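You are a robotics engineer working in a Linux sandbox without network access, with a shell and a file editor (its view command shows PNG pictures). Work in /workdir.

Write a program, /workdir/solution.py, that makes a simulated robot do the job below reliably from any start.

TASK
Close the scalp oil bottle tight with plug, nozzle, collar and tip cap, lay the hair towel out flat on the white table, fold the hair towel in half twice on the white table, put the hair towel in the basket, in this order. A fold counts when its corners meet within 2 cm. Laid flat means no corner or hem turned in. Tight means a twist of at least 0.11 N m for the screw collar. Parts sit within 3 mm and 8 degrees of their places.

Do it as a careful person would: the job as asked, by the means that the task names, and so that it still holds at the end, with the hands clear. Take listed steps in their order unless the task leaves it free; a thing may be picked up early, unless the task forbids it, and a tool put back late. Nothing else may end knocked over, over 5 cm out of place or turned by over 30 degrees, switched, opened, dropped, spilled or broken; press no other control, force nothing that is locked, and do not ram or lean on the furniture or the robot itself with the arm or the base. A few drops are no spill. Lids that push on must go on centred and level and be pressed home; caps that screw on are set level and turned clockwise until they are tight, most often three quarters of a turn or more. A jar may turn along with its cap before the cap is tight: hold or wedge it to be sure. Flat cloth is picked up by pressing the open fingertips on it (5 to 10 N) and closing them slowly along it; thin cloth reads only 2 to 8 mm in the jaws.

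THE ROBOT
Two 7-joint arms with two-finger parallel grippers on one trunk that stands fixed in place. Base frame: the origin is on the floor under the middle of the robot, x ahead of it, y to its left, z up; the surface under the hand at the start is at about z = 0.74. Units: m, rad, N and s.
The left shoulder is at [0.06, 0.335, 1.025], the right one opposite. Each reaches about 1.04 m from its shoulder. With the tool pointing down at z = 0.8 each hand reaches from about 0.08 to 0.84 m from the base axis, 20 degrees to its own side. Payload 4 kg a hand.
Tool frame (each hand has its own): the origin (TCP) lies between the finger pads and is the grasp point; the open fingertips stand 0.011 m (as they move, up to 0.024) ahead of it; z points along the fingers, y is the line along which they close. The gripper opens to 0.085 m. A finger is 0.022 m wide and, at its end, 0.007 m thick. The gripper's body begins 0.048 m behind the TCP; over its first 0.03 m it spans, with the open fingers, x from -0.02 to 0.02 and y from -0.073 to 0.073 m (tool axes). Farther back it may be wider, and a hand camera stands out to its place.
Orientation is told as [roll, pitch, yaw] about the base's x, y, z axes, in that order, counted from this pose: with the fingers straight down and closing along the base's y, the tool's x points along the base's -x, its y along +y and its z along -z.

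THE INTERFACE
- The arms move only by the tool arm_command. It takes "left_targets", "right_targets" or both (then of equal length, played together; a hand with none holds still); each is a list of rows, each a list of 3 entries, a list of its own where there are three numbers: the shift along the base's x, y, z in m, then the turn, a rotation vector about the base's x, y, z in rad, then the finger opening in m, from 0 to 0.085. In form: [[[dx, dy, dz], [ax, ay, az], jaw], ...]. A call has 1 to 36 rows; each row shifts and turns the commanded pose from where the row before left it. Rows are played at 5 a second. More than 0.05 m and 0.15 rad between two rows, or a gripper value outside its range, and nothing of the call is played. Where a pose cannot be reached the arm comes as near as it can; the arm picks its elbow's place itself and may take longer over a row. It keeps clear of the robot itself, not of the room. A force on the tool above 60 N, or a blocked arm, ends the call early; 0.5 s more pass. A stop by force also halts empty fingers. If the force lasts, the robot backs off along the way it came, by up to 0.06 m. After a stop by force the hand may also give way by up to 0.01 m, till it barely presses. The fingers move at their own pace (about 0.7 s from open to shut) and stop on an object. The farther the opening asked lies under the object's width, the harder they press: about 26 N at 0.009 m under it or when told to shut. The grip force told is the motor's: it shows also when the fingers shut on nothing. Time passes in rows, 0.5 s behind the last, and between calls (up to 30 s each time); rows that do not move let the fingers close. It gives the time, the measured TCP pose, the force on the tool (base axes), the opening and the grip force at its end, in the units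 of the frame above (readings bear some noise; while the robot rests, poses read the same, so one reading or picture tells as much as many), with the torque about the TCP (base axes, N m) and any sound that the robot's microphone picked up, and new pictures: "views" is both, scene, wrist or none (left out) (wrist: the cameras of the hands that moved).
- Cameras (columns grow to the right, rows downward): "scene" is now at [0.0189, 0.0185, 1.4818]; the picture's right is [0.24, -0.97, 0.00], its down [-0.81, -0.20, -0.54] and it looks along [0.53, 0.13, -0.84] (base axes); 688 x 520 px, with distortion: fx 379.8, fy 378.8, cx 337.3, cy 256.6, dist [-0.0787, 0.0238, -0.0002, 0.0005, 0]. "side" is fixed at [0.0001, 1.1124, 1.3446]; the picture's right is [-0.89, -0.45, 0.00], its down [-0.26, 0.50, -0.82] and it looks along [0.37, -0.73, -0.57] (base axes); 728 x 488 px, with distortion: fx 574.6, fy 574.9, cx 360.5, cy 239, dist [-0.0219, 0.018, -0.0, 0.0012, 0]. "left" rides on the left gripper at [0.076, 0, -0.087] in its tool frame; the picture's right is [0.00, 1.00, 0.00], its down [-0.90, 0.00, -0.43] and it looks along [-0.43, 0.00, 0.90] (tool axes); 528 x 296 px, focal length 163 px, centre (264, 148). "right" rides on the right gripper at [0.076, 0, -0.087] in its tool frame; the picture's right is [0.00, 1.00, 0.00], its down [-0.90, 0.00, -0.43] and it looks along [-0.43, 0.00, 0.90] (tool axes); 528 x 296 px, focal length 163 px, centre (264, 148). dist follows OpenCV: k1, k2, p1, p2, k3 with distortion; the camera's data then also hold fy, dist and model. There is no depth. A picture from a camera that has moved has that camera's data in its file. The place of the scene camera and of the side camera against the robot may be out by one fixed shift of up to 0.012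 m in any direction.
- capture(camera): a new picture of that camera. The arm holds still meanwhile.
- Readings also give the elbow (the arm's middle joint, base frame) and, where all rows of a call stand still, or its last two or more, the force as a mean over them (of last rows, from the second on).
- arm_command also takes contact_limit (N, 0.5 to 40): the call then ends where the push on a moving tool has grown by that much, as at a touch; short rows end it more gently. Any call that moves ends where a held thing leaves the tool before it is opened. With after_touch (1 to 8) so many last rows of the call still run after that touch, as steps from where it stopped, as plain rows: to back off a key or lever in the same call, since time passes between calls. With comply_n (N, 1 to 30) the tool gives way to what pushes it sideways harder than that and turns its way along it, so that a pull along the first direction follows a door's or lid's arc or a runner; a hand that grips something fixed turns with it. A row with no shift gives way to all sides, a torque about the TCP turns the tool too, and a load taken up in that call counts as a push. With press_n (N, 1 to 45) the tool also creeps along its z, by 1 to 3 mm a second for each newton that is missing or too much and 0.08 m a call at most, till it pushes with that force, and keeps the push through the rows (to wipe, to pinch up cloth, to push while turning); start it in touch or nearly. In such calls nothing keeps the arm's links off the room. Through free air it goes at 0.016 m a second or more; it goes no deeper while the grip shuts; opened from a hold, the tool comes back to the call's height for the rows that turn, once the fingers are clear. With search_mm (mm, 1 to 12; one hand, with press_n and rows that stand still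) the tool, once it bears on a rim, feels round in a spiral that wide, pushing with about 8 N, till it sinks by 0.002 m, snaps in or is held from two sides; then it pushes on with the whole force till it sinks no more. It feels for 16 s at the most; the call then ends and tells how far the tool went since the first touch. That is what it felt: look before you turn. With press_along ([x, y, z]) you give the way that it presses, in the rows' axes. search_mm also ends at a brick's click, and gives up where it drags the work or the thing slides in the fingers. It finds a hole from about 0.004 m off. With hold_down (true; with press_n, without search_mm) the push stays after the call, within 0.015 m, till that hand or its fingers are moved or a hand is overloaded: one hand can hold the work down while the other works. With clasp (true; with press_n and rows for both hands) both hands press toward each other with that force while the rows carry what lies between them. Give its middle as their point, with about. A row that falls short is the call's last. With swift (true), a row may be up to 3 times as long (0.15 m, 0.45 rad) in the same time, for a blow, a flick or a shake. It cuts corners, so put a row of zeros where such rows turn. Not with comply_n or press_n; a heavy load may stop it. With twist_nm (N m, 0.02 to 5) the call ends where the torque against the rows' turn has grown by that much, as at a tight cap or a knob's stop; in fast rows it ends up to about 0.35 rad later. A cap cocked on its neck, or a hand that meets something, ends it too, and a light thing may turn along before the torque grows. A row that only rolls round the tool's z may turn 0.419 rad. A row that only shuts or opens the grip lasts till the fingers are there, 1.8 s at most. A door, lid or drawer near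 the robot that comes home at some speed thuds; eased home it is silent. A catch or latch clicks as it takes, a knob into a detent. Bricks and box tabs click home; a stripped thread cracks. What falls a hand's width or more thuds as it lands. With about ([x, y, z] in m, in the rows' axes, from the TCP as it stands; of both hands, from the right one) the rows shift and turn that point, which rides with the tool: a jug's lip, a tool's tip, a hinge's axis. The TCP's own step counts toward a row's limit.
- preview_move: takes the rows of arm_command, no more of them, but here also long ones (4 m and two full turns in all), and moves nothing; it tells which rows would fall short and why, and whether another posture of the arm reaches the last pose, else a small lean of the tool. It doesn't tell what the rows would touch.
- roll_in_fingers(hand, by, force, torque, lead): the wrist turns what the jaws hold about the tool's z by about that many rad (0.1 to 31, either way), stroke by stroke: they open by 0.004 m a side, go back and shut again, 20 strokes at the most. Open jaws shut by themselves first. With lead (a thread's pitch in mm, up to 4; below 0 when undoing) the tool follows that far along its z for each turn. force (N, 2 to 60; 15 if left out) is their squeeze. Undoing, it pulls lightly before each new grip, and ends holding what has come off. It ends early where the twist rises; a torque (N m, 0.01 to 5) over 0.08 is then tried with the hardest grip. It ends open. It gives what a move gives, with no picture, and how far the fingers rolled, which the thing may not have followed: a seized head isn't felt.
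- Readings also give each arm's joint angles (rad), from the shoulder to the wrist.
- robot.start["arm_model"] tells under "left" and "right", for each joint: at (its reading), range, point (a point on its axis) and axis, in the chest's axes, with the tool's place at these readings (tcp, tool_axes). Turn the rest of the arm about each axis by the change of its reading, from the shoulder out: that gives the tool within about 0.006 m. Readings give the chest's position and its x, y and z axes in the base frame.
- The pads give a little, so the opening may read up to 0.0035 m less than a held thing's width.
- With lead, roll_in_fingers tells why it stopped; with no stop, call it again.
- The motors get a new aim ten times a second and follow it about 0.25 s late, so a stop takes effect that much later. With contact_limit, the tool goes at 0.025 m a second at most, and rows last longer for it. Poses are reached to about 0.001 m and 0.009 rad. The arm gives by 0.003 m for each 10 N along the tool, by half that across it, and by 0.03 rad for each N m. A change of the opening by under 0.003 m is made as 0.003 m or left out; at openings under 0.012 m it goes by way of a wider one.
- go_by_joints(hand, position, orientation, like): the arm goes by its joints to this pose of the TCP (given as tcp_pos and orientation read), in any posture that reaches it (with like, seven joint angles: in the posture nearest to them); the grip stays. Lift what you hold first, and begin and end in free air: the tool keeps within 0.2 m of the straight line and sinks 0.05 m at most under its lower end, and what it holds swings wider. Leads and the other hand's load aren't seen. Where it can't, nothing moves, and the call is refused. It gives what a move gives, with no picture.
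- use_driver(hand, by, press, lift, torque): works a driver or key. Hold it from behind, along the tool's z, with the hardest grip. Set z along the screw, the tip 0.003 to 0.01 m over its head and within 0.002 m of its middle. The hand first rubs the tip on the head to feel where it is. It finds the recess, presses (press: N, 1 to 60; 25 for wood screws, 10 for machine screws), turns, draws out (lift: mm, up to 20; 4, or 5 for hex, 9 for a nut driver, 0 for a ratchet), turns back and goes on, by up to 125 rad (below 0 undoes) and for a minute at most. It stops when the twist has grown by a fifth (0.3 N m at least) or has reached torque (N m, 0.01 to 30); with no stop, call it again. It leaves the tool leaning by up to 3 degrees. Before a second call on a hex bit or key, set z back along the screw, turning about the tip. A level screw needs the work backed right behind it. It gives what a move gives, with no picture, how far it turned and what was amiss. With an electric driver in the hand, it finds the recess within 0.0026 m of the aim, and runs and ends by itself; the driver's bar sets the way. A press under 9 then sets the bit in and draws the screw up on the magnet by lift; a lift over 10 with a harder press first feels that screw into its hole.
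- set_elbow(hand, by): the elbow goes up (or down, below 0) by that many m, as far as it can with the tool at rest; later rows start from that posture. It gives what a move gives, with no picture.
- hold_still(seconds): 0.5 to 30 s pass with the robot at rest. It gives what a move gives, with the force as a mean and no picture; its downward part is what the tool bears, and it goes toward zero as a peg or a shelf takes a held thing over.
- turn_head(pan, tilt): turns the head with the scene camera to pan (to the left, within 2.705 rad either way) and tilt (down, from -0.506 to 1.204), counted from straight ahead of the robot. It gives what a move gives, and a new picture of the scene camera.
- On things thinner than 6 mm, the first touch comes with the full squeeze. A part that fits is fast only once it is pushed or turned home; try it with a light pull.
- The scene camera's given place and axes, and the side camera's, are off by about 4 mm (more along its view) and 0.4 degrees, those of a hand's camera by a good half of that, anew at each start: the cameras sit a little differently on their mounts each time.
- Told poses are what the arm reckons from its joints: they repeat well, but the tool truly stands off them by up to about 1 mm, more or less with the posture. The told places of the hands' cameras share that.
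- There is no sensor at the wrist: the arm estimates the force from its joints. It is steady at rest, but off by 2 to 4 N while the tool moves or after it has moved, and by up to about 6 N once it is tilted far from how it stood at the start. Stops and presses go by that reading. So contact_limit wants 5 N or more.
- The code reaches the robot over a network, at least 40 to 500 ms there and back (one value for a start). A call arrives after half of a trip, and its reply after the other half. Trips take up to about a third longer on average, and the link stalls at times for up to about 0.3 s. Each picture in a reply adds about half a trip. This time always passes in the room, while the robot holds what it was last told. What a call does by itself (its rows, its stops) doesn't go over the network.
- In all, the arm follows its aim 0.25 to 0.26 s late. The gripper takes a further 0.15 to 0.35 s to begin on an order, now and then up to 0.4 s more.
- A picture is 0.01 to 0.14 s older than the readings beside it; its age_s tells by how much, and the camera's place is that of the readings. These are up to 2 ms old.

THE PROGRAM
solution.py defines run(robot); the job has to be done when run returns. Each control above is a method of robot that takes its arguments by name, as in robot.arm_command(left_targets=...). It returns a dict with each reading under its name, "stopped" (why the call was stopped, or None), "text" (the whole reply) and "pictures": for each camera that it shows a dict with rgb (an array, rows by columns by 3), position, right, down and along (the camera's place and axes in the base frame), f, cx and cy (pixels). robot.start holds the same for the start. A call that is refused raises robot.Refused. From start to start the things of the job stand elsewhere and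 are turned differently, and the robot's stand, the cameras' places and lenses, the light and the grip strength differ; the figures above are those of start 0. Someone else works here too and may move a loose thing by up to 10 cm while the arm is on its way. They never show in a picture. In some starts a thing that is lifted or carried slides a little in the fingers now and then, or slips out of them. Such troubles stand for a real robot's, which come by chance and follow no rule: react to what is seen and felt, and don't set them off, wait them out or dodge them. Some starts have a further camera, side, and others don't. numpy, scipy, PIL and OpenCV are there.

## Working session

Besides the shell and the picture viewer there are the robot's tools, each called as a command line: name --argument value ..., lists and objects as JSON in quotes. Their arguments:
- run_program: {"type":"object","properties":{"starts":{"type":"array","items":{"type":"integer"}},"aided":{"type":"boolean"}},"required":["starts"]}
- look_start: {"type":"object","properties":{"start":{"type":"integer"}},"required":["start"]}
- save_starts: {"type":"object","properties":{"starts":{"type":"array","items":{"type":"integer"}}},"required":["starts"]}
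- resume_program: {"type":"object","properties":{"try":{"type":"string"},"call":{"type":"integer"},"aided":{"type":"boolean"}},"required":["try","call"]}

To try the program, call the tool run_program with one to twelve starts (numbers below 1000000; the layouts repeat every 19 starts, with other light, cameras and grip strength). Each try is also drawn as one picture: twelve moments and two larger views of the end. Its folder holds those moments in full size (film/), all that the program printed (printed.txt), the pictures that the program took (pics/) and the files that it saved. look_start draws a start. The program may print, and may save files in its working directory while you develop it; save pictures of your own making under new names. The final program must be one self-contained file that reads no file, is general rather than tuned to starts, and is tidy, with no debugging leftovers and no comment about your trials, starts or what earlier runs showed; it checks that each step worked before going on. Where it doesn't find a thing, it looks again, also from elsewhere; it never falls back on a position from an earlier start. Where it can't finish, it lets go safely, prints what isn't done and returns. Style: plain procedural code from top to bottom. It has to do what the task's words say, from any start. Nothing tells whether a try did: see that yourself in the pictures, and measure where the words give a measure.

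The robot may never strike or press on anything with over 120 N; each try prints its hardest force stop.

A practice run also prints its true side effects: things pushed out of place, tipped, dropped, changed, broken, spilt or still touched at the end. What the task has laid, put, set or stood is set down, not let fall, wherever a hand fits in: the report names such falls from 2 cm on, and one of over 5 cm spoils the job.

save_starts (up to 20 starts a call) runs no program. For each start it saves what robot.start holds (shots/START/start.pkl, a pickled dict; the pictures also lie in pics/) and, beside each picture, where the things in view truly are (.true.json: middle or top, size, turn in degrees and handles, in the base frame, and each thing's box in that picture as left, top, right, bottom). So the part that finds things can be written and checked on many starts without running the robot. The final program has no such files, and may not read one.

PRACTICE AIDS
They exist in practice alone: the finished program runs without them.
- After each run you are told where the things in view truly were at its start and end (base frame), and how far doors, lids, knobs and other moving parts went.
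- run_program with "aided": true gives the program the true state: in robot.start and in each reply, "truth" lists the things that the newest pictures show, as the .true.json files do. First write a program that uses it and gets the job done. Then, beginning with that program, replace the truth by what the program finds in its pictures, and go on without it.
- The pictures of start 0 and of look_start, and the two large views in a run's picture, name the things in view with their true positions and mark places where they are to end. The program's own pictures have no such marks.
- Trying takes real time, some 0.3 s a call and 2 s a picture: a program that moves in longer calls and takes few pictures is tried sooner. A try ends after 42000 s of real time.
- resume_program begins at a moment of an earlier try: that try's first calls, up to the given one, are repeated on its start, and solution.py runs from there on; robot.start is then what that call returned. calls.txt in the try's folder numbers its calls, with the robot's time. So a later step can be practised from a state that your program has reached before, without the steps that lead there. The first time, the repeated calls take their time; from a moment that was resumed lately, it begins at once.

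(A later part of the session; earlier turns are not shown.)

```bash
cd /workdir; cat dev/s4.py; cat dev/s5.py
```

```text
# The towel's shape

def towel_outline(picture, middle, z):
    """The towel's outline, anticlockwise with a point every 2 mm, or None."""
    xy = grid(middle, 0.8)
    rgb = sample(picture, xy, z)
    _, red, blue = np.moveaxis(tones(rgb), -1, 0)
    mask = ndimage.binary_opening((red < -0.2) & (blue - red > 0.2), np.ones((3, 3)))
    if mask.sum() * CELL ** 2 < 0.008:
        return None
    green = rgb[..., 1] - rgb[..., 0]
    mask |= ndimage.binary_dilation(mask, iterations=3) & (green > 0.4 * np.median(green[mask]))
    mask = cv2.morphologyEx(mask.astype(np.uint8), cv2.MORPH_CLOSE, cv2.getStructuringElement(cv2.MORPH_ELLIPSE, (9, 9)))
    best = max(cv2.findContours(mask, cv2.RETR_EXTERNAL, cv2.CHAIN_APPROX_NONE)[0], key=cv2.contourArea)
    line = ndimage.gaussian_filter1d(xy[best[:, 0, 1], best[:, 0, 0]], 1.5, axis=0, mode="wrap")
    if cv2.contourArea(line.astype(np.float32), True) < 0:
        line = line[::-1]
    along = np.r_[0, np.cumsum(np.linalg.norm(np.diff(line, axis=0), axis=1))]
    return np.stack([np.interp(np.arange(0, along[-1], CELL), along, line[:, i]) for i in range(2)], 1)


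def edge_gap(picture, point, outward, z, reach):
    """How far outward of a point the towel's edge runs; NaN if none is seen within reach."""
    steps = np.arange(-reach - 0.008, reach + 0.008, 0.0005)
    rgb = sample(picture, point + steps[:, None, None] * outward + np.linspace(-0.008, 0.008, 5)[:, None] * across(outward), z).mean(1)
    last = max(np.flatnonzero(tones(rgb)[:, 1] < -0.18), default=0)
    if not 16 <= last < len(steps) - 16:
        return np.nan
    green = (rgb[:, 1] - rgb[:, 0])[last - 16:last + 16]
    return steps[last - 16] + 0.0005 * np.sum(green > (green[:6].mean() + green[-6:].mean()) / 2)


def corner_seen(picture, guess, outwards, z, reach):
    """The corner of the towel near a guess, from the two edges that face outwards, or None."""
    gaps = []
    for inside in (reach + 0.012, INSET):
        for out, other in (outwards, outwards[::-1]):
            gaps.append(edge_gap(picture, guess - inside * other, out, z, reach))
            guess = guess + out * np.nan_to_num(gaps[-1])
    log("   gaps", (np.array(gaps) * 1000).round(1), (guess * 1000).round(1))
    return None if np.isnan(gaps).reshape(2, 2).all(0).any() else guess


def tips_of(outline):
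    """The outline's tips: index, place, inner angle and the heading into the cloth."""
    count = int(0.045 / CELL)
    onward, back = np.roll(outline, -count, 0) - outline, np.roll(outline, count, 0) - outline
    start = np.arctan2(onward[:, 1], onward[:, 0])
    angle = (np.arctan2(back[:, 1], back[:, 0]) - start) % (2 * np.pi)
    sharpest = (angle == ndimage.minimum_filter1d(angle, 2 * count, mode="wrap")) & (angle < max(2.3, angle.min() + 0.01))
    return [{"at": i, "xy": outline[i], "angle": angle[i], "into": start[i] + angle[i] / 2} for i in np.flatnonzero(sharpest)]


def straight_hems(outline):
    """The hems that run straight from tip to tip, with the heading and length of the cloth behind them."""
    hems = []
    for first, second in itertools.permutations(tips_of(outline), 2):
        chord = second["xy"] - first["xy"]
        inward, span = across(unit(chord)), np.linalg.norm(chord)
        between = np.roll(outline, -first["at"], 0)[:(second["at"] - first["at"]) % len(outline) + 1]
        bulge = np.abs((between - first["xy"]) @ inward).max()
        blunt = [abs(tip["angle"] - 1.62) for tip in (first, second)]
        length, leg, trail = (SHORT, LONG, 0.0) if span < 0.34 else (LONG, SHORT, -np.pi / 2)
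        lack = length - 0.006 - span
        flaw = abs(lack) + bulge + 0.03 * sum(blunt)
        if bulge < 0.04 and min(blunt) < 0.45 and ((outline - first["xy"]) @ inward).max() > 0.72 * leg:
            hems.append({"tips": (first, second), "body": heading(inward), "leg": leg, "trail": trail, "lack": lack,
                         "flaw": flaw, "clean": flaw < (0.05 if leg == LONG else 0.075) and max(blunt) < 0.45})
    return hems


def four_corners(outline):
    """The corners of the four straight sides that fit an outline: near right, far right, far left and near left."""
    box = cv2.boxPoints(cv2.minAreaRect(outline.astype(np.float32))).astype(float)
    along = unit(max(np.roll(box, -1, 0) - box, key=lambda side: unit(side)[0]))
    axes = np.array([along, across(along)])
    local = outline @ axes.T
    low, high = local.min(0), local.max(0)
    side = np.argmin(np.hstack([local - low, high - local]), 1)
    inner = np.abs(local - (low + high) / 2) < (high - low) / 2 - 0.02
    lines = np.ones((4, 3))
    for k in range(4):
        own = local[(side == k) & inner[:, 1 - k % 2]]
        slope, offset = np.polyfit(own[:, 1 - k % 2], own[:, k % 2], 1) if len(own) > 9 else (0, np.r_[low, high][k])
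        lines[k, 1 - k % 2], lines[k, 2] = -slope, offset
    return np.array([np.linalg.solve(lines[[k, k - 3], :2], lines[[k, k - 3], 2]) for k in range(4)]) @ axes


def has_shape(outline, stage):
    """Whether the towel has the straight sides, the full corners and the size that it should have at a stage."""
    if outline is None:
        return False
    shape, corners = SHAPES[stage], four_corners(outline)
    sides = np.linalg.norm(np.roll(corners, -1, 0) - corners, axis=1)
    bulge = max(abs(cv2.pointPolygonTest(corners.astype(np.float32), point.tolist(), True)) for point in outline)
    gap = max(bulge, *[least_gap(outline, corner) for corner in corners])
    log("shape?", stage, sides.round(3), round(gap, 4))
    return gap < shape["gap"] and np.abs(sides - 2 * shape["sides"]).max() < shape["slack"]


def corners_meet(robot, outline):
    """Whether the top layer's corner, seen from close by as the innermost step from shade to light, lies on the outermost one."""
    _, _, far, near = four_corners(outline)
    outwards = (unit(near - far), -across(unit(near - far)))
    picture = look_down(robot, near, TABLE + 0.03, -np.pi / 2)
    corner = corner_seen(picture, near, outwards, TABLE + 0.014, 0.02)
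    if corner is None:
        return False
    steps, top = np.arange(0, 0.06, 0.0005), corner
    for out, other, inside in ((*outwards[::-1], 0.024), (*outwards, 0.008)):
        strip = top - steps[:, None, None] * out - np.linspace(inside, inside + 0.012, 13)[:, None] * other
        rise = ndimage.gaussian_filter1d(tones(sample(picture, strip, TABLE + 0.02).mean(1))[:, 0], 2, order=1)
        top = top - out * max(steps[(rise == ndimage.maximum_filter1d(rise, 7)) & (rise > 0.018)], default=0)
    corners("STAGGER %s" % ((corner - top) @ np.transpose(outwards) * 1000).round(1).tolist())
    return np.linalg.norm(top - corner) < 0.027


def look_at_towel(robot, folds):
    """The outline of the towel as the left camera sees it from above, or None."""
    shape = SHAPES[folds]
    for offset in ((0, 0), (-0.05, -0.15), (-0.05, 0.15)):
        middle, z = place["towel"] + shape["middle"] + offset, TABLE + 0.004 * (folds + 1)
        above = pose_at("left", (middle[0], middle[1] + 0.02, shape["height"]), -np.pi / 2)
        outline = towel_outline(look(robot, {"left": above, "right": aside("right")})["left"], middle, z)
        seen(outline, now["pictures"]["left"], middle, z)
        if outline is not None:
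            break
    return outline


# Holding the towel

def at_tip(tip):
    """A grip is a place and the heading along which the fingers close."""
    return {"xy": tip["xy"] + 0.042 * toward(tip["into"]), "closing": tip["into"] + np.pi / 2}


def on_hem(corner, other, body, depth, inset=INSET):
    """The grip on a hem next to a corner, with what a closer look at that corner needs."""
    outwards = (-toward(body), across(toward(body)) * np.sign((corner - other) @ across(toward(body))))
    return {"xy": corner - depth * outwards[0] - inset * outwards[1], "closing": body, "corner": corner, "outwards": outwards}


def middle_of(grips):
    return np.mean([grip["xy"] for grip in grips.values()], 0)


def grip_yaws(grips, end, turn):
    """For each hand the yaw that closes the fingers as wanted, suits its wrist and keeps its camera off the other hand."""
    def cost(yaws):
        strain, spots = 0, []
        for (hand, grip), yaw in zip(grips.items(), yaws):
            last = end + spun(grip["xy"] - middle_of(grips), turn)
            strain += max(abs(yaw - easy_yaw(hand, grip["xy"])), abs(yaw + turn - easy_yaw(hand, last))) ** 3
            spots.append([grip["xy"], grip["xy"] - LENS[0] * toward(yaw)])
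        return strain + 1000 * max(0, 0.13 - least_gap(spots[0], spots[1:]))

    choices = [nearest_turn(grip["closing"] - np.pi / 2, -np.pi, np.pi) + np.array([-np.pi, 0, np.pi]) for grip in grips.values()]
    return dict(zip(grips, min(itertools.product(*choices), key=cost)))


def pinch(robot, grips, yaws, layers):
    """Looks again at the grips from close by, presses the open fingertips on the cloth and closes them along it.

    On several layers the hand follows the closing, so that the finger on the cloth stays put and the layers don't slide."""
    jaw, press, height, tilt, thinnest = PINCHES[layers]

    def over(hand, z):
        lean = -tilt * across(toward(grips[hand]["closing"]))
        return level_pose(hand, (*grips[hand]["xy"], TABLE + z), yaws[hand]) + [0, 0, 0, 0, *lean]

    travel(robot, {hand: [over(hand, 0.19), over(hand, 0.11)] for hand in grips}, jaw=jaw, views="wrist")
    for hand, grip in grips.items():
        if now["stopped"] or np.linalg.norm(tcp(hand) - over(hand, 0.11)[:3]) > 0.03:
            return False
        if "corner" in grip:
            corner = corner_seen(now["pictures"][hand], grip["corner"], grip["outwards"], TABLE + 0.003 * layers, 0.02)
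            if corner is not None:
                grip["xy"] = grip["xy"] + corner - grip["corner"]
            elif layers > 1:
                return False
    travel(robot, {hand: [over(hand, height + 0.03), over(hand, height)] for hand in grips}, step=0.02)
    if layers == 1:
        steps = [(jaw, 0)] * 6 + [(gap, 0) for gap in np.linspace(jaw, 0.028, 5)[1:]] + [(0, 0)]
    else:
        gaps = np.arange(jaw - 0.004, 0.006 * layers, -0.004)
        steps = [(jaw, 0)] * (9 if layers == 4 else 6) + [(gaps[0], 0.0003)]
        steps += [(gap, 0.002) for gap in (*gaps[1:], 0, 0)] + [(0, 0)] * 2
    for grip in grips.values():
        grip["xy"] = grip["xy"] + sum(shift for _, shift in steps) * toward(grip["closing"])
    for _ in range(4):
        rows = {hand: [[[*(shift * toward(grip["closing"])).tolist(), 0], [0, 0, 0], float(gap)] for gap, shift in steps]
                for hand, grip in grips.items()}
        if not play(robot, rows, press_n=press)["stopped"]:
            break
        steps = [step for step in steps[:-1] if step[0] < max(map(width, grips))] + [(0, 0)]
    show("pinched", *grips)
    return all(map(holds, grips)) and min(map(width, grips)) > thinnest


def let_go(robot, hands, sweep=None):
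    """Opens the fingers and lifts them. With a sweep the hand follows the opening, so that the finger on the cloth stays put."""
    if sweep is None:
        play(robot, {hand: still(0.058) for hand in hands})
    else:
        gaps = np.arange(max(map(width, hands)) + 0.004, 0.05, 0.004)
        rows = {}
        for hand in hands:
            here = pose_of(hand)
            shifts = [[*(0.002 * i * sweep), tips_ahead(gap) - tips_ahead(0)] for i, gap in enumerate(gaps)]
            poses = [here] + [pose_at(hand, here[:3] + shift, here[3]) for shift in shifts]
            rows[hand] = [row(a, b, gap) for a, b, gap in zip(poses, poses[1:], gaps)]
        play(robot, rows)
    travel(robot, {hand: [pose_at(hand, tcp(hand) + [0, 0, 0.1], pose_of(hand)[3])] for hand in hands}, step=0.03)


def carry(robot, hold, stations, **options):
    """Takes the hands that hold the towel through stations of their middle: place, height over the table and turn."""
    paths = {hand: [pose_at(hand, (*(xy + spun(arm, turn)), TABLE + z), yaw + turn) for xy, z, turn in stations]
             for hand, (arm, yaw) in hold.items()}
    travel(robot, paths, **options)
    carried(hold, options)
    return not now["stopped"] and all(map(holds, hold))


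def put_back(robot):
    """Lays the towel back on the table with a hand that still has it."""
    log("RECOVER")
    hand = next(filter(holds, HANDS), None)
    free = [other for other in HANDS if other != hand]
    play(robot, {other: still(OPEN) for other in free})
    travel(robot, {other: [raised(other), aside(other)] for other in free})
    if hand:
        way, hold = toward(SLANT if hand == "left" else -SLANT), {hand: (np.zeros(2), pose_of(hand)[3])}
        carry(robot, hold, [(tcp(hand)[:2], 0.4, 0), (place["towel"] - 0.2 * way, 0.54, 0)], step=0.03)
        carry(robot, hold, [(place["towel"] + 0.225 * way, 0.035, 0)], step=0.02)
        let_go(robot, [hand])


def bring(robot, hold, stations, step=0.015, **options):
    """Carries the towel, and puts it back if that fails."""
    brought = carry(robot, hold, stations, step=step, **options)
    if not brought:
        put_back(robot)
    return brought


def take_hold(robot, grips, end, turn=0.0, layers=1, wider=0.0):
    """Pinches the towel and lifts it a little, to carry it to end and turn it on the way.

    Gives each hand's offset from the middle of the grips and its yaw, as they are to be there, or None."""
    if pinch(robot, grips, grip_yaws(grips, end, turn), layers):
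        arms = {hand: grip["xy"] - middle_of(grips) for hand, grip in grips.items()}
        hold = {hand: (spun(arm + wider / 2 * unit(arm), turn), pose_of(hand)[3] + turn) for hand, arm in arms.items()}
        if carry(robot, hold, [(middle_of(grips), 0.055, -turn)], step=0.02):
            return hold
    log("MISSED")
    let_go(robot, grips)
    return None


def take_up(robot, grips, body, trail, start, top, rise, wider=0.0, layers=1):
    """Lifts the towel by rise toward its body and lets it hang from top over start. The heading body is turned to trail."""
    turn = nearest_turn(trail - body, 0)
    over = middle_of(grips) + rise * toward(body)
    hold = take_hold(robot, grips, start, turn, layers, wider)
    if hold is None or not bring(robot, hold, [(over, top, -turn), ((over + start) / 2, top, -turn / 2), (start, top, 0)], 0.03):
        return None
    play(robot, {hand: still(0, 6) for hand in grips})
    return hold


# Laying the towel out

def trail_out(robot, grips, body, tail, trail, reach, drag, rise, wider=0.0):
    """Takes the towel up and trails it out: its tail ends at tail, toward the heading trail, and the hands reach before it."""
    way = [(-drag - 0.02, reach + 0.037), (0.015 - drag, reach + 0.003), (0.045, reach - 0.02),
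           (reach - 0.075, 0.09), (reach - 0.025, 0.045), (reach, 0.035)]
    stations = [(tail - gone * toward(trail), z, 0) for gone, z in way]
    hold = take_up(robot, grips, body, trail, stations[0][0], reach + 0.05, rise, wider)
    if hold is None or not bring(robot, hold, stations):
        return False
    let_go(robot, grips)
    return True


def lay_by_tip(robot, tip):
    tail = place["towel"] - 0.235 * toward(SLANT) + [0, 0.02]
    return trail_out(robot, {"left": at_tip(tip)}, tip["into"], tail, SLANT + np.pi, 0.46, 0.055, 0.09)


def lay_by_diagonal(robot, ends):
    left, right = sorted(ends, key=lambda tip: -tip["xy"] @ toward(1.0))
    line, trail = left["xy"] - right["xy"], SLANT + np.pi / 2
    grips, wider = {"left": at_tip(left), "right": at_tip(right)}, np.clip(0.55 - np.linalg.norm(line), 0, 0.04)
    return trail_out(robot, grips, heading(across(line)), place["towel"] + 0.24 * toward(trail), trail, 0.24, 0, 0, wider)


def lay_by_hem(robot, hem, depth):
    """Lays the towel out by its near hem, toward the robot, or by its left one, toward the left."""
    lack, leg, trail = hem["lack"], hem["leg"], hem["trail"]
    turned_in = hem["clean"] and lack > 0.014
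    inset = min(lack + 0.015, 0.05) if turned_in else INSET
    grips = {hand: at_tip(tip) if tip["angle"] < 1.2 else on_hem(tip["xy"], other["xy"], hem["body"], depth, inset)
             for hand, (tip, other) in zip(HANDS, (hem["tips"], hem["tips"][::-1]))}
    tail = place["towel"] + leg / 2 * toward(trail) - [0, 0 if leg == SHORT else 0.02 if hem["clean"] else 0.035]
    reach = leg - FLAP - (0 if hem["clean"] else 0.01)
    wider = 0.006 if turned_in else np.clip(lack + 0.002, 0, 0.012)
    if leg == LONG:
        return trail_out(robot, grips, hem["body"], tail, trail, reach, 0.01, leg / 2, wider)
    # The right wrist works next to the left upper arm here, so the left arm stays bent with its elbow swung out.
    stretch["left"] = 0.65
    move(robot, "left", level_pose("left", (*grips["left"]["xy"], CLEAR), -np.pi))
    swing_elbow(robot, "left", -0.13)
    laid = trail_out(robot, grips, hem["body"], tail, trail, reach, 0.01, leg / 2, wider)
    move(robot, "right", shifted(pose_of("right"), dy=-0.15), aside("right"))
    swing_elbow(robot, "left", 0.2)
    stretch["left"] = stretch["right"]
    return laid


def flatten(robot):
    """Lays the towel out by a tip, then by its diagonal, then by its hems until it lies flat. Gives its outline or None."""
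    last, misses = None, 0
    for _ in range(14):
        outline = look_at_towel(robot, 0)
        if outline is None or has_shape(outline, 0):
            return outline
        tips = sorted(tips_of(outline), key=lambda tip: -np.linalg.norm(tip["xy"] - outline.mean(0)))
        ends = max(itertools.product(tips, tips), key=lambda pair: np.linalg.norm(pair[0]["xy"] - pair[1]["xy"]))
        diagonal = ends[0]["xy"] - ends[1]["xy"]
        hems = straight_hems(outline) if cv2.contourArea(outline.astype(np.float32)) > 0.27 * LONG * SHORT else []
        hems = [hem for hem in hems if np.cos(hem["body"] - hem["trail"]) > 0.5 and hem["trail"] != last
                and (hem["clean"] or (hem["leg"] == LONG and hem["flaw"] < 0.14))]
        if hems and last != "tip" and misses < 3:
            hem = min(hems, key=lambda hem: hem["flaw"] + 0.05 * (not hem["clean"]))
            log("ACTION hem", round(hem["trail"], 1), hem["clean"], round(hem["flaw"], 3), round(hem["lack"], 3))
            step, laid = hem["trail"], lay_by_hem(robot, hem, 0.01 + 0.005 * misses)
        elif last != "diagonal" and misses < 2 and np.linalg.norm(diagonal) > 0.485 and abs(diagonal @ toward(SLANT)) > 0.4:
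            log("ACTION diagonal")
            step, laid = "diagonal", lay_by_diagonal(robot, ends)
        else:
            tip = min(tips, key=lambda tip: tip["xy"] @ toward(SLANT)) if last == "tip" and not misses else tips[misses % len(tips)]
            log("ACTION tip")
            step, laid = "tip", lay_by_tip(robot, tip)
        last, misses = (step, 0) if laid else (last, misses + 1)
    return None


# Folding the towel and putting it away

def lower_onto(robot, hold, guesses, outwards, z, offsets, way, lead, sweep=None):
    """Looks at the corners that the held ones are to meet, and brings these down on them along a way."""
    targets = {hand: corner_seen(now["pictures"][hand], guesses[hand], outwards[hand], z, 0.06) for hand in HANDS}
    if any(target is None for target in targets.values()):
        put_back(robot)
        return
    targets = {hand: targets[hand] - INSET * outwards[hand][1] + offsets[hand] for hand in HANDS}
    turn = nearest_turn(heading(targets["left"] - targets["right"]) - heading(hold["left"][0]), 0)
    end = np.mean([targets[hand] - spun(hold[hand][0], turn) for hand in lead], 0)
    log("AIM", end.round(4), round(turn, 3))
    if bring(robot, hold, [(end - back * spun(outwards["left"][0], turn), height, turn) for back, height in way], 0.012):
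        let_go(robot, HANDS, sweep)


def fold_once(robot, outline):
    """Takes the towel up by its near hem, combs its tail over the table's edge, lays half of it down and brings the hem back.

    The upper layer is set a little to the left, for the second fold takes that much of the outer layer."""
    right, _, _, left = four_corners(outline)
    body = heading(across(right - left))
    grips = {"left": on_hem(left, right, body, 0.01), "right": on_hem(right, left, body, 0.01)}
    tail, ahead = np.array([place["edge"] + 0.06, place["towel"][1] - 0.007]), toward(0)
    stations = [(tail + gone * ahead, z, 0) for gone, z in ((-0.085, 0.41), (0.06, 0.41), (0.269, 0.2), (0.184, 0.175))]
    hold = take_up(robot, grips, body, 0, stations[0][0], LONG + 0.01, 0.1, 0.002)
    if hold and bring(robot, hold, stations, views="wrist"):
        outwards = {"left": (-ahead, across(ahead)), "right": (-ahead, -across(ahead))}
        guesses = {hand: tail + SHORT / 2 * outwards[hand][1] for hand in HANDS}
        offsets = {"left": np.array([0.037, 0.0115]), "right": np.array([0.047, 0.0115])}
        lower_onto(robot, hold, guesses, outwards, TABLE + 0.003, offsets, ((0.075, 0.135), (0.03, 0.09), (0, 0.062)), HANDS)


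def fold_twice(robot, outline):
    """Pinches both layers at the right side and carries them over to the left side.

    A thicker pinch holds more of the cloth beyond the fingers, so the hands stop shorter with it."""
    near, far, far_left, near_left = four_corners(outline)
    ahead = across(unit(far - near))
    grips = {"left": on_hem(far, near, heading(ahead), 0.014), "right": on_hem(near, far, heading(ahead), 0.014)}
    hold = take_hold(robot, grips, (near_left + far_left) / 2, layers=2)
    stations = [(middle_of(grips) + gone * ahead, z, 0) for gone, z in ((0.025, 0.075), (0.1, 0.125))]
    if hold and bring(robot, hold, stations, views="wrist"):
        outwards = {hand: (ahead, grips[hand]["outwards"][1]) for hand in HANDS}
        guesses = {"left": far_left - 0.01 * ahead, "right": near_left - 0.01 * ahead}
        short = np.interp(width("right"), [0.0058, 0.0064], [0.0265, 0.031])
        offsets = dict.fromkeys(HANDS, 0.003 * across(ahead) - short * ahead)
        way = ((0.06, 0.1), (0.03, 0.07), (0.008, 0.052), (0, 0.043))
        lower_onto(robot, hold, guesses, outwards, TABLE + 0.009, offsets, way, ["right"], ahead)


def fold(robot, outline, folds):
    """Makes the next fold, trying again while the towel lies as before. Gives its new outline or None."""
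    for _ in range(3):
        (fold_once, fold_twice)[folds](robot, outline)
        outline = look_at_towel(robot, folds + 1)
        log("FOLD%d" % (folds + 1), now["clock"])
        if has_shape(outline, folds + 1):
            return outline if folds == 0 or corners_meet(robot, outline) else None
        outline = look_at_towel(robot, folds)
        if not has_shape(outline, folds):
            break
    return None


def lay_in_basket(robot, outline):
    """Pinches all layers next to the corners, closing toward the towel's middle, and trails it into the basket along that line."""
    right, _, _, left = four_corners(outline)
    body, (middle, turn), slant, bite = heading(across(right - left)), place["basket"], 0.43, 0.018
    depth, inset = bite * toward(slant) + [0, SHORT / 4 - LONG / 4 * np.tan(slant)]
    grips = {"right": dict(on_hem(left, right, body, depth, inset), closing=body - slant)}
    trail, tail = turn - slant, toward(slant) @ [LONG / 4, SHORT / 4]
    reach = tail + LONG / 4 / np.cos(slant) - 0.033 - bite
    way = ((-0.012, reach + 0.099), (-0.008, reach + 0.039), (0.03, reach),
           (reach - 0.07, 0.104), (reach - 0.02, 0.066), (reach - 0.004, 0.052))
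    stations = [(middle + (tail - gone) * toward(trail), z, 0) for gone, z in way]
    hold = take_up(robot, grips, body - slant, trail, stations[0][0], stations[0][1], 0.1, layers=4)
    if hold:
        carry(robot, {"right": (np.zeros(2), nearest_turn(trail - np.pi / 2, hold["right"][1], np.pi))}, stations[1:], step=0.015)
        let_go(robot, grips, -toward(trail))


def look_at_basket(robot):
    """Notes where the basket stands. Gives the towel's outline if it lies in it, or None."""
    for shift in (0.04, -0.04):
        middle = place["basket"][0]
        above = pose_at("right", (middle[0] + shift, middle[1], 1.08), -np.pi)
        picture = look(robot, {"left": aside("left"), "right": above})["right"]
        outline = towel_outline(picture, middle, TABLE + 0.02)
        seen(outline, picture, middle, TABLE + 0.02)
        log("   in basket?", outline is not None and max(outside("basket", xy) for xy in outline))
        if outline is not None and max(outside("basket", xy) for xy in outline) < 0.01:
            return outline
        basket = find_dish(picture, DISHES["basket"], middle, 0.6)
        if basket:
            place["basket"] = basket
            break
    return None


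def stow(robot, outline):
    """Puts the folded towel in the basket, trying again while it lies folded on the table. Gives its outline there, or None."""
    for _ in range(3):
        look_at_basket(robot)
        lay_in_basket(robot, outline)
        outline = look_at_basket(robot)
        if outline is not None:
            return outline
        outline = look_at_towel(robot, 2)
        if not has_shape(outline, 2):
            break
    return None


# The job

def do_job(robot):
    """Does the steps in their order, and starts over with the towel where a fold comes undone. Gives how many are done."""
    if not survey(robot):
        print("The towel, the tray or the basket is not to be seen.")
        return 0
    if not close_bottle(robot):
        return 0
    log("BOTTLE", now["clock"])
    for _ in range(4):
        outline = flatten(robot)
        if outline is None:
            return 1
        log("FLAT", now["clock"])
        for folds in (0, 1):
            if outline is not None:
                outline = fold(robot, outline, folds)
        stowed = None if outline is None else stow(robot, outline)
        if stowed is not None:
            return 4 if has_shape(stowed, 3) else 2
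    return 2 if outline is None else 3


def hands_off(robot):
    """Sets down what is still held, opens the fingers and draws the hands back."""
    for hand in filter(holds, HANDS):
        move(robot, hand, shifted(pose_of(hand), dz=TABLE + 0.03 - tcp(hand)[2]), step=0.005, contact_limit=8)
    for hand in HANDS:
        if tcp(hand)[2] < CLEAR - 0.01 or not jaws[hand]:
            play(robot, {hand: still(OPEN)})
            move(robot, hand, shifted(pose_of(hand), *(-0.1 * tool_axes(pose_of(hand))[:, 2])))


def run(robot):
    steps = ("close the bottle", "lay the towel out flat", "fold it twice", "put it in the basket")
    done = 0
    try:
        done = do_job(robot)
    except robot.Refused as refusal:
        print("The robot refused a move:", refusal)
    hands_off(robot)
    print("Not done: " + ", ".join(steps[done:]) + "." if steps[done:] else "The job is done.")
```

```bash
cd /workdir; cut -c1-260 runs/062_start201/log.txt | head -80; cat dev/ry.py; cat tools/mk.sh; ls runs/062_start201 runs/061_start200
```

```text
call 0.0 None R [0.376, -0.022, 1.028, 0.0, 0.002, -0.002] [0.745, 0.335, -0.035, 1.51, 0.01, 1.295, 2.361] elbow [0.1649, -0.2398, 1.4219] w 0.0852 | L [0.443, 0.145, 0.871, 1.548, -0.11, 1.501, -2.71]
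call 5.9 None R [0.501, -0.2, 1.141, -3.145, 0.002, -0.003] [0.675, 0.382, 0.651, 1.136, -0.232, 1.689, -0.093] elbow [0.1899, -0.2349, 1.414] w 0.0852 | L [0.288, 0.318, 0.276, 1.114, -0.082, 1.723, -0.033]
   dish (0.22, 0.13) (array([0.45007951, 0.36253809]), np.float64(-0.20943951023931956)) 0.75
   dish (0.31, 0.23) (array([ 0.50149601, -0.29095601]), np.float64(0.0)) 0.85
call 10.6 None R [0.501, -0.2, 1.141, -3.143, 0.002, -0.002] [0.675, 0.384, 0.651, 1.136, -0.232, 1.689, -0.091] elbow [0.1899, -0.2349, 1.414] w 0.0852 | L [0.197, 0.204, 0.36, 1.941, -0.093, 1.012, 0.206]
   round 0.042 0.63 [0.5061 0.3475]
   round 0.011 0.81 [0.4441 0.3905]
   round 0.017 1.0 [0.4321 0.3345]
   round 0.03 0.91 [0.3731 0.3505]
   round 0.014 0.78 [0.3871 0.4035]
call 15.3 None R [0.501, -0.2, 1.141, -3.143, 0.002, -0.002] [0.675, 0.382, 0.651, 1.136, -0.23, 1.689, -0.091] elbow [0.1899, -0.2349, 1.414] w 0.0852 | L [-0.218, 0.562, -0.07, 1.562, 0.042, 1.021, 2.206]
   round 0.042 0.83 [0.5061 0.3475]
measured bottle 15.3 [0.5064 0.3474] share 0.77 None ('err', [-1.6, -0.6], 'z', 0.794)
call 17.8 None R [0.501, -0.2, 1.141, -3.143, 0.002, -0.002] [0.675, 0.382, 0.651, 1.136, -0.23, 1.689, -0.091] elbow [0.1899, -0.2349, 1.414] w 0.0852 | L [-0.105, 0.627, -0.089, 1.831, 0.082, 0.682, 2.044]
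call 18.8 None R [0.501, -0.2, 1.141, -3.143, 0.002, -0.002] [0.675, 0.384, 0.651, 1.136, -0.23, 1.689, -0.091] elbow [0.1899, -0.2349, 1.414] w 0.0852 | L [-0.103, 0.646, -0.091, 1.826, 0.086, 0.674, 2.046]
call 20.8 None R [0.501, -0.2, 1.141, -3.143, 0.002, -0.002] [0.675, 0.382, 0.651, 1.136, -0.23, 1.689, -0.091] elbow [0.1899, -0.2349, 1.414] w 0.0852 | L [-0.103, 0.646, -0.091, 1.826, 0.086, 0.675, 2.046]
gripped bottle t 20.8 r 60 l [0.507, 0.3469, 0.8065, -5.2232, -0.0017, 0.001] F [-0.7, -0.4, 0.7] w 0.0408 24.1
call 22.1 None R [0.501, -0.2, 1.141, -3.143, 0.002, -0.002] [0.675, 0.384, 0.651, 1.136, -0.23, 1.689, -0.091] elbow [0.1899, -0.2349, 1.414] w 0.0852 | L [-0.106, 0.637, -0.091, 1.824, 0.082, 0.684, 2.04]
call 25.7 None R [0.501, -0.2, 1.141, -3.143, 0.002, -0.002] [0.675, 0.384, 0.651, 1.136, -0.23, 1.689, -0.091] elbow [0.1899, -0.2342, 1.4142] w 0.0852 | L [0.232, 0.471, -0.065, 2.215, 0.079, 0.454, 1.712]
peek carried bottle 25.7 0.0408 None None
call 26.6 None R [0.501, -0.2, 1.141, -3.143, 0.002, -0.002] [0.675, 0.382, 0.651, 1.136, -0.23, 1.689, -0.091] elbow [0.1899, -0.2351, 1.4139] w 0.0852 | L [0.22, 0.483, -0.07, 2.21, 0.075, 0.456, 1.721]
STOP 27.9 stopped in row 2 (left hand): the force on the tool changed by as much as was asked; the commanded pose now lies on the row's line, as far along as the tool got stopped in row 2 (left hand): the force on the tool changed by as much as was asked; the 
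call 27.9 stopped in row 2 (left hand): the force on the tool changed by as much as was asked; the commanded pose now lies on the row's line, as far along as the tool got R [0.501, -0.2, 1.141, -3.143, 0.002, -0.002] [0.675, 0.384, 0.651, 1.136, -0.23, 1.689, 
call 29.2 None R [0.501, -0.2, 1.141, -3.143, 0.002, -0.002] [0.675, 0.382, 0.651, 1.136, -0.23, 1.689, -0.091] elbow [0.1899, -0.2351, 1.4139] w 0.0852 | L [0.223, 0.49, -0.07, 2.215, 0.077, 0.443, 1.717]
call 30.9 None R [0.501, -0.2, 1.141, -3.143, 0.002, -0.002] [0.675, 0.384, 0.651, 1.136, -0.23, 1.689, -0.091] elbow [0.1899, -0.2351, 1.4139] w 0.0852 | L [0.169, 0.204, -0.126, 2.049, 0.033, 0.887, 1.758]
where left 30.9 [0.37649601 0.23904399] None None
call 32.5 None R [0.501, -0.2, 1.141, -3.143, 0.002, -0.002] [0.675, 0.382, 0.649, 1.136, -0.23, 1.689, -0.091] elbow [0.1899, -0.2351, 1.4139] w 0.0852 | L [0.005, 0.304, -0.073, 2.016, 0.028, 0.826, 1.988]
   round 0.042 0.82 [0.3755 0.24  ]
measured bottle 32.5 [0.3759 0.2401] share 0.67 None ('err', [-1.1, 0.1], 'z', 0.79)
call 41.7 None R [0.346, 0.123, 0.93, -2.176, 1.177, -0.656] [0.129, 1.822, -1.58, 2.525, 3.065, 1.621, -1.464] elbow [0.4671, -0.289, 0.9269] w 0.0852 | L [0.007, 0.302, -0.073, 2.018, 0.028, 0.826, 1.984]
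SHORT 41.7 right [0.33, 0.156, 0.788, -2.075, 1.299, -0.716] [0.016, -0.033, 0.142, -0.101, -0.122, 0.06] [0.129, 1.822, -1.58, 2.525, 3.065, 1.621, -1.464] right hand out of reach, approached as far as the arm can: row 13 (row 13: joint 4, 5 at its end (1 is 
call 42.8 None R [0.346, 0.123, 0.93, -2.176, 1.178, -0.658] [0.129, 1.82, -1.58, 2.525, 3.065, 1.621, -1.466] elbow [0.4671, -0.289, 0.9269] w 0.0852 | L [0.003, 0.305, -0.072, 2.019, 0.028, 0.82, 1.981]
   round 0.042 0.83 [0.3759 0.2411]
measured bottle 42.8 [0.3762 0.2401] share 0.63 None ('err', [-0.8, 0.1], 'z', 0.79)
STOP 45.2 stopped in row 1 (right hand): the arm was blocked (upper arm on something outside); the commanded pose is now the measured one right hand out of reach, approached as far as the arm can: row 1 (row 1: joint 2, 4, 5 at its end (1 is at the shoulder); 
call 45.2 stopped in row 1 (right hand): the arm was blocked (upper arm on something outside); the commanded pose is now the measured one R [0.35, 0.13, 0.942, -2.138, 1.208, -0.663] [0.188, 2.072, -1.857, 2.508, 3.054, 1.635, -1.075] elbow [0.428, -0.274, 0.8
call 47.1 None R [0.35, 0.13, 0.942, -2.139, 1.207, -0.664] [0.188, 2.07, -1.857, 2.508, 3.054, 1.637, -1.075] elbow [0.4281, -0.273, 0.829] w 0.0 | L [0.003, 0.305, -0.072, 2.019, 0.028, 0.82, 1.981]
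holding t 47.1 r 144 r [0.3503, 0.1298, 0.9416, -2.1386, 1.2069, -0.6639] F [-0.3, 1.8, 1.3] w 0.0 19.5 hardest press of base, trunk or arm so far: 58 N stops so far: 1
call 49.2 None R [0.35, 0.13, 0.942, -2.139, 1.207, -0.664] [0.188, 2.07, -1.857, 2.508, 3.053, 1.637, -1.075] elbow [0.4281, -0.273, 0.829] w 0.0852 | L [0.003, 0.305, -0.072, 2.019, 0.028, 0.82, 1.981]
STOP 50.4 stopped in row 1 (right hand): the arm was blocked (upper arm on something outside); the commanded pose is now the measured one right hand out of reach, approached as far as the arm can: row 1 (row 1: joint 2, 4, 5 at its end (1 is at the shoulder); 
call 50.4 stopped in row 1 (right hand): the arm was blocked (upper arm on something outside); the commanded pose is now the measured one R [0.354, 0.13, 0.949, -2.111, 1.22, -0.672] [0.209, 2.114, -1.927, 2.505, 3.053, 1.635, -0.974] elbow [0.4181, -0.2681, 0
call 52.1 None R [0.353, 0.131, 0.949, -2.113, 1.219, -0.674] [0.211, 2.115, -1.927, 2.505, 3.053, 1.635, -0.974] elbow [0.4181, -0.2681, 0.812] w 0.0852 | L [0.003, 0.305, -0.072, 2.019, 0.028, 0.82, 1.981]
call 53.4 None R [0.353, 0.131, 0.948, -2.111, 1.22, -0.671] [0.211, 2.115, -1.927, 2.505, 3.053, 1.635, -0.974] elbow [0.4181, -0.2681, 0.812] w 0.0852 | L [-0.012, 0.162, -0.084, 1.829, 0.014, 1.152, 1.995]


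_note = note


def note(reply):
    out = _note(reply)
    log("call", now["clock"], now.get("stopped"), "R", pose_of("right").round(3).tolist(), now["right_joint angles"], "elbow", now["right_elbow"], "w", width("right"), "| L", now["left_joint angles"])
    if now["clock"] > V.get("until", 1e9):
        V["until"] = 1e9
        raise TimeoutError
    return out


_job = do_job


def do_job(robot):
    V.update(peek=False, until=50)
    try:
        return _job(robot)
    except TimeoutError:
        return 0
cd /workdir && cat dev/s1.py dev/s2.py dev/s3.py dev/s4.py dev/s5.py dev/dbg2.py dev/ids.py "$@" > solution.py && python3 -m py_compile solution.py
runs/061_start200:
calls.txt
film
film.png
pics
printed.txt
solution.py

runs/062_start201:
calls.txt
film
film.png
log.txt
pics
printed.txt
solution.py
```

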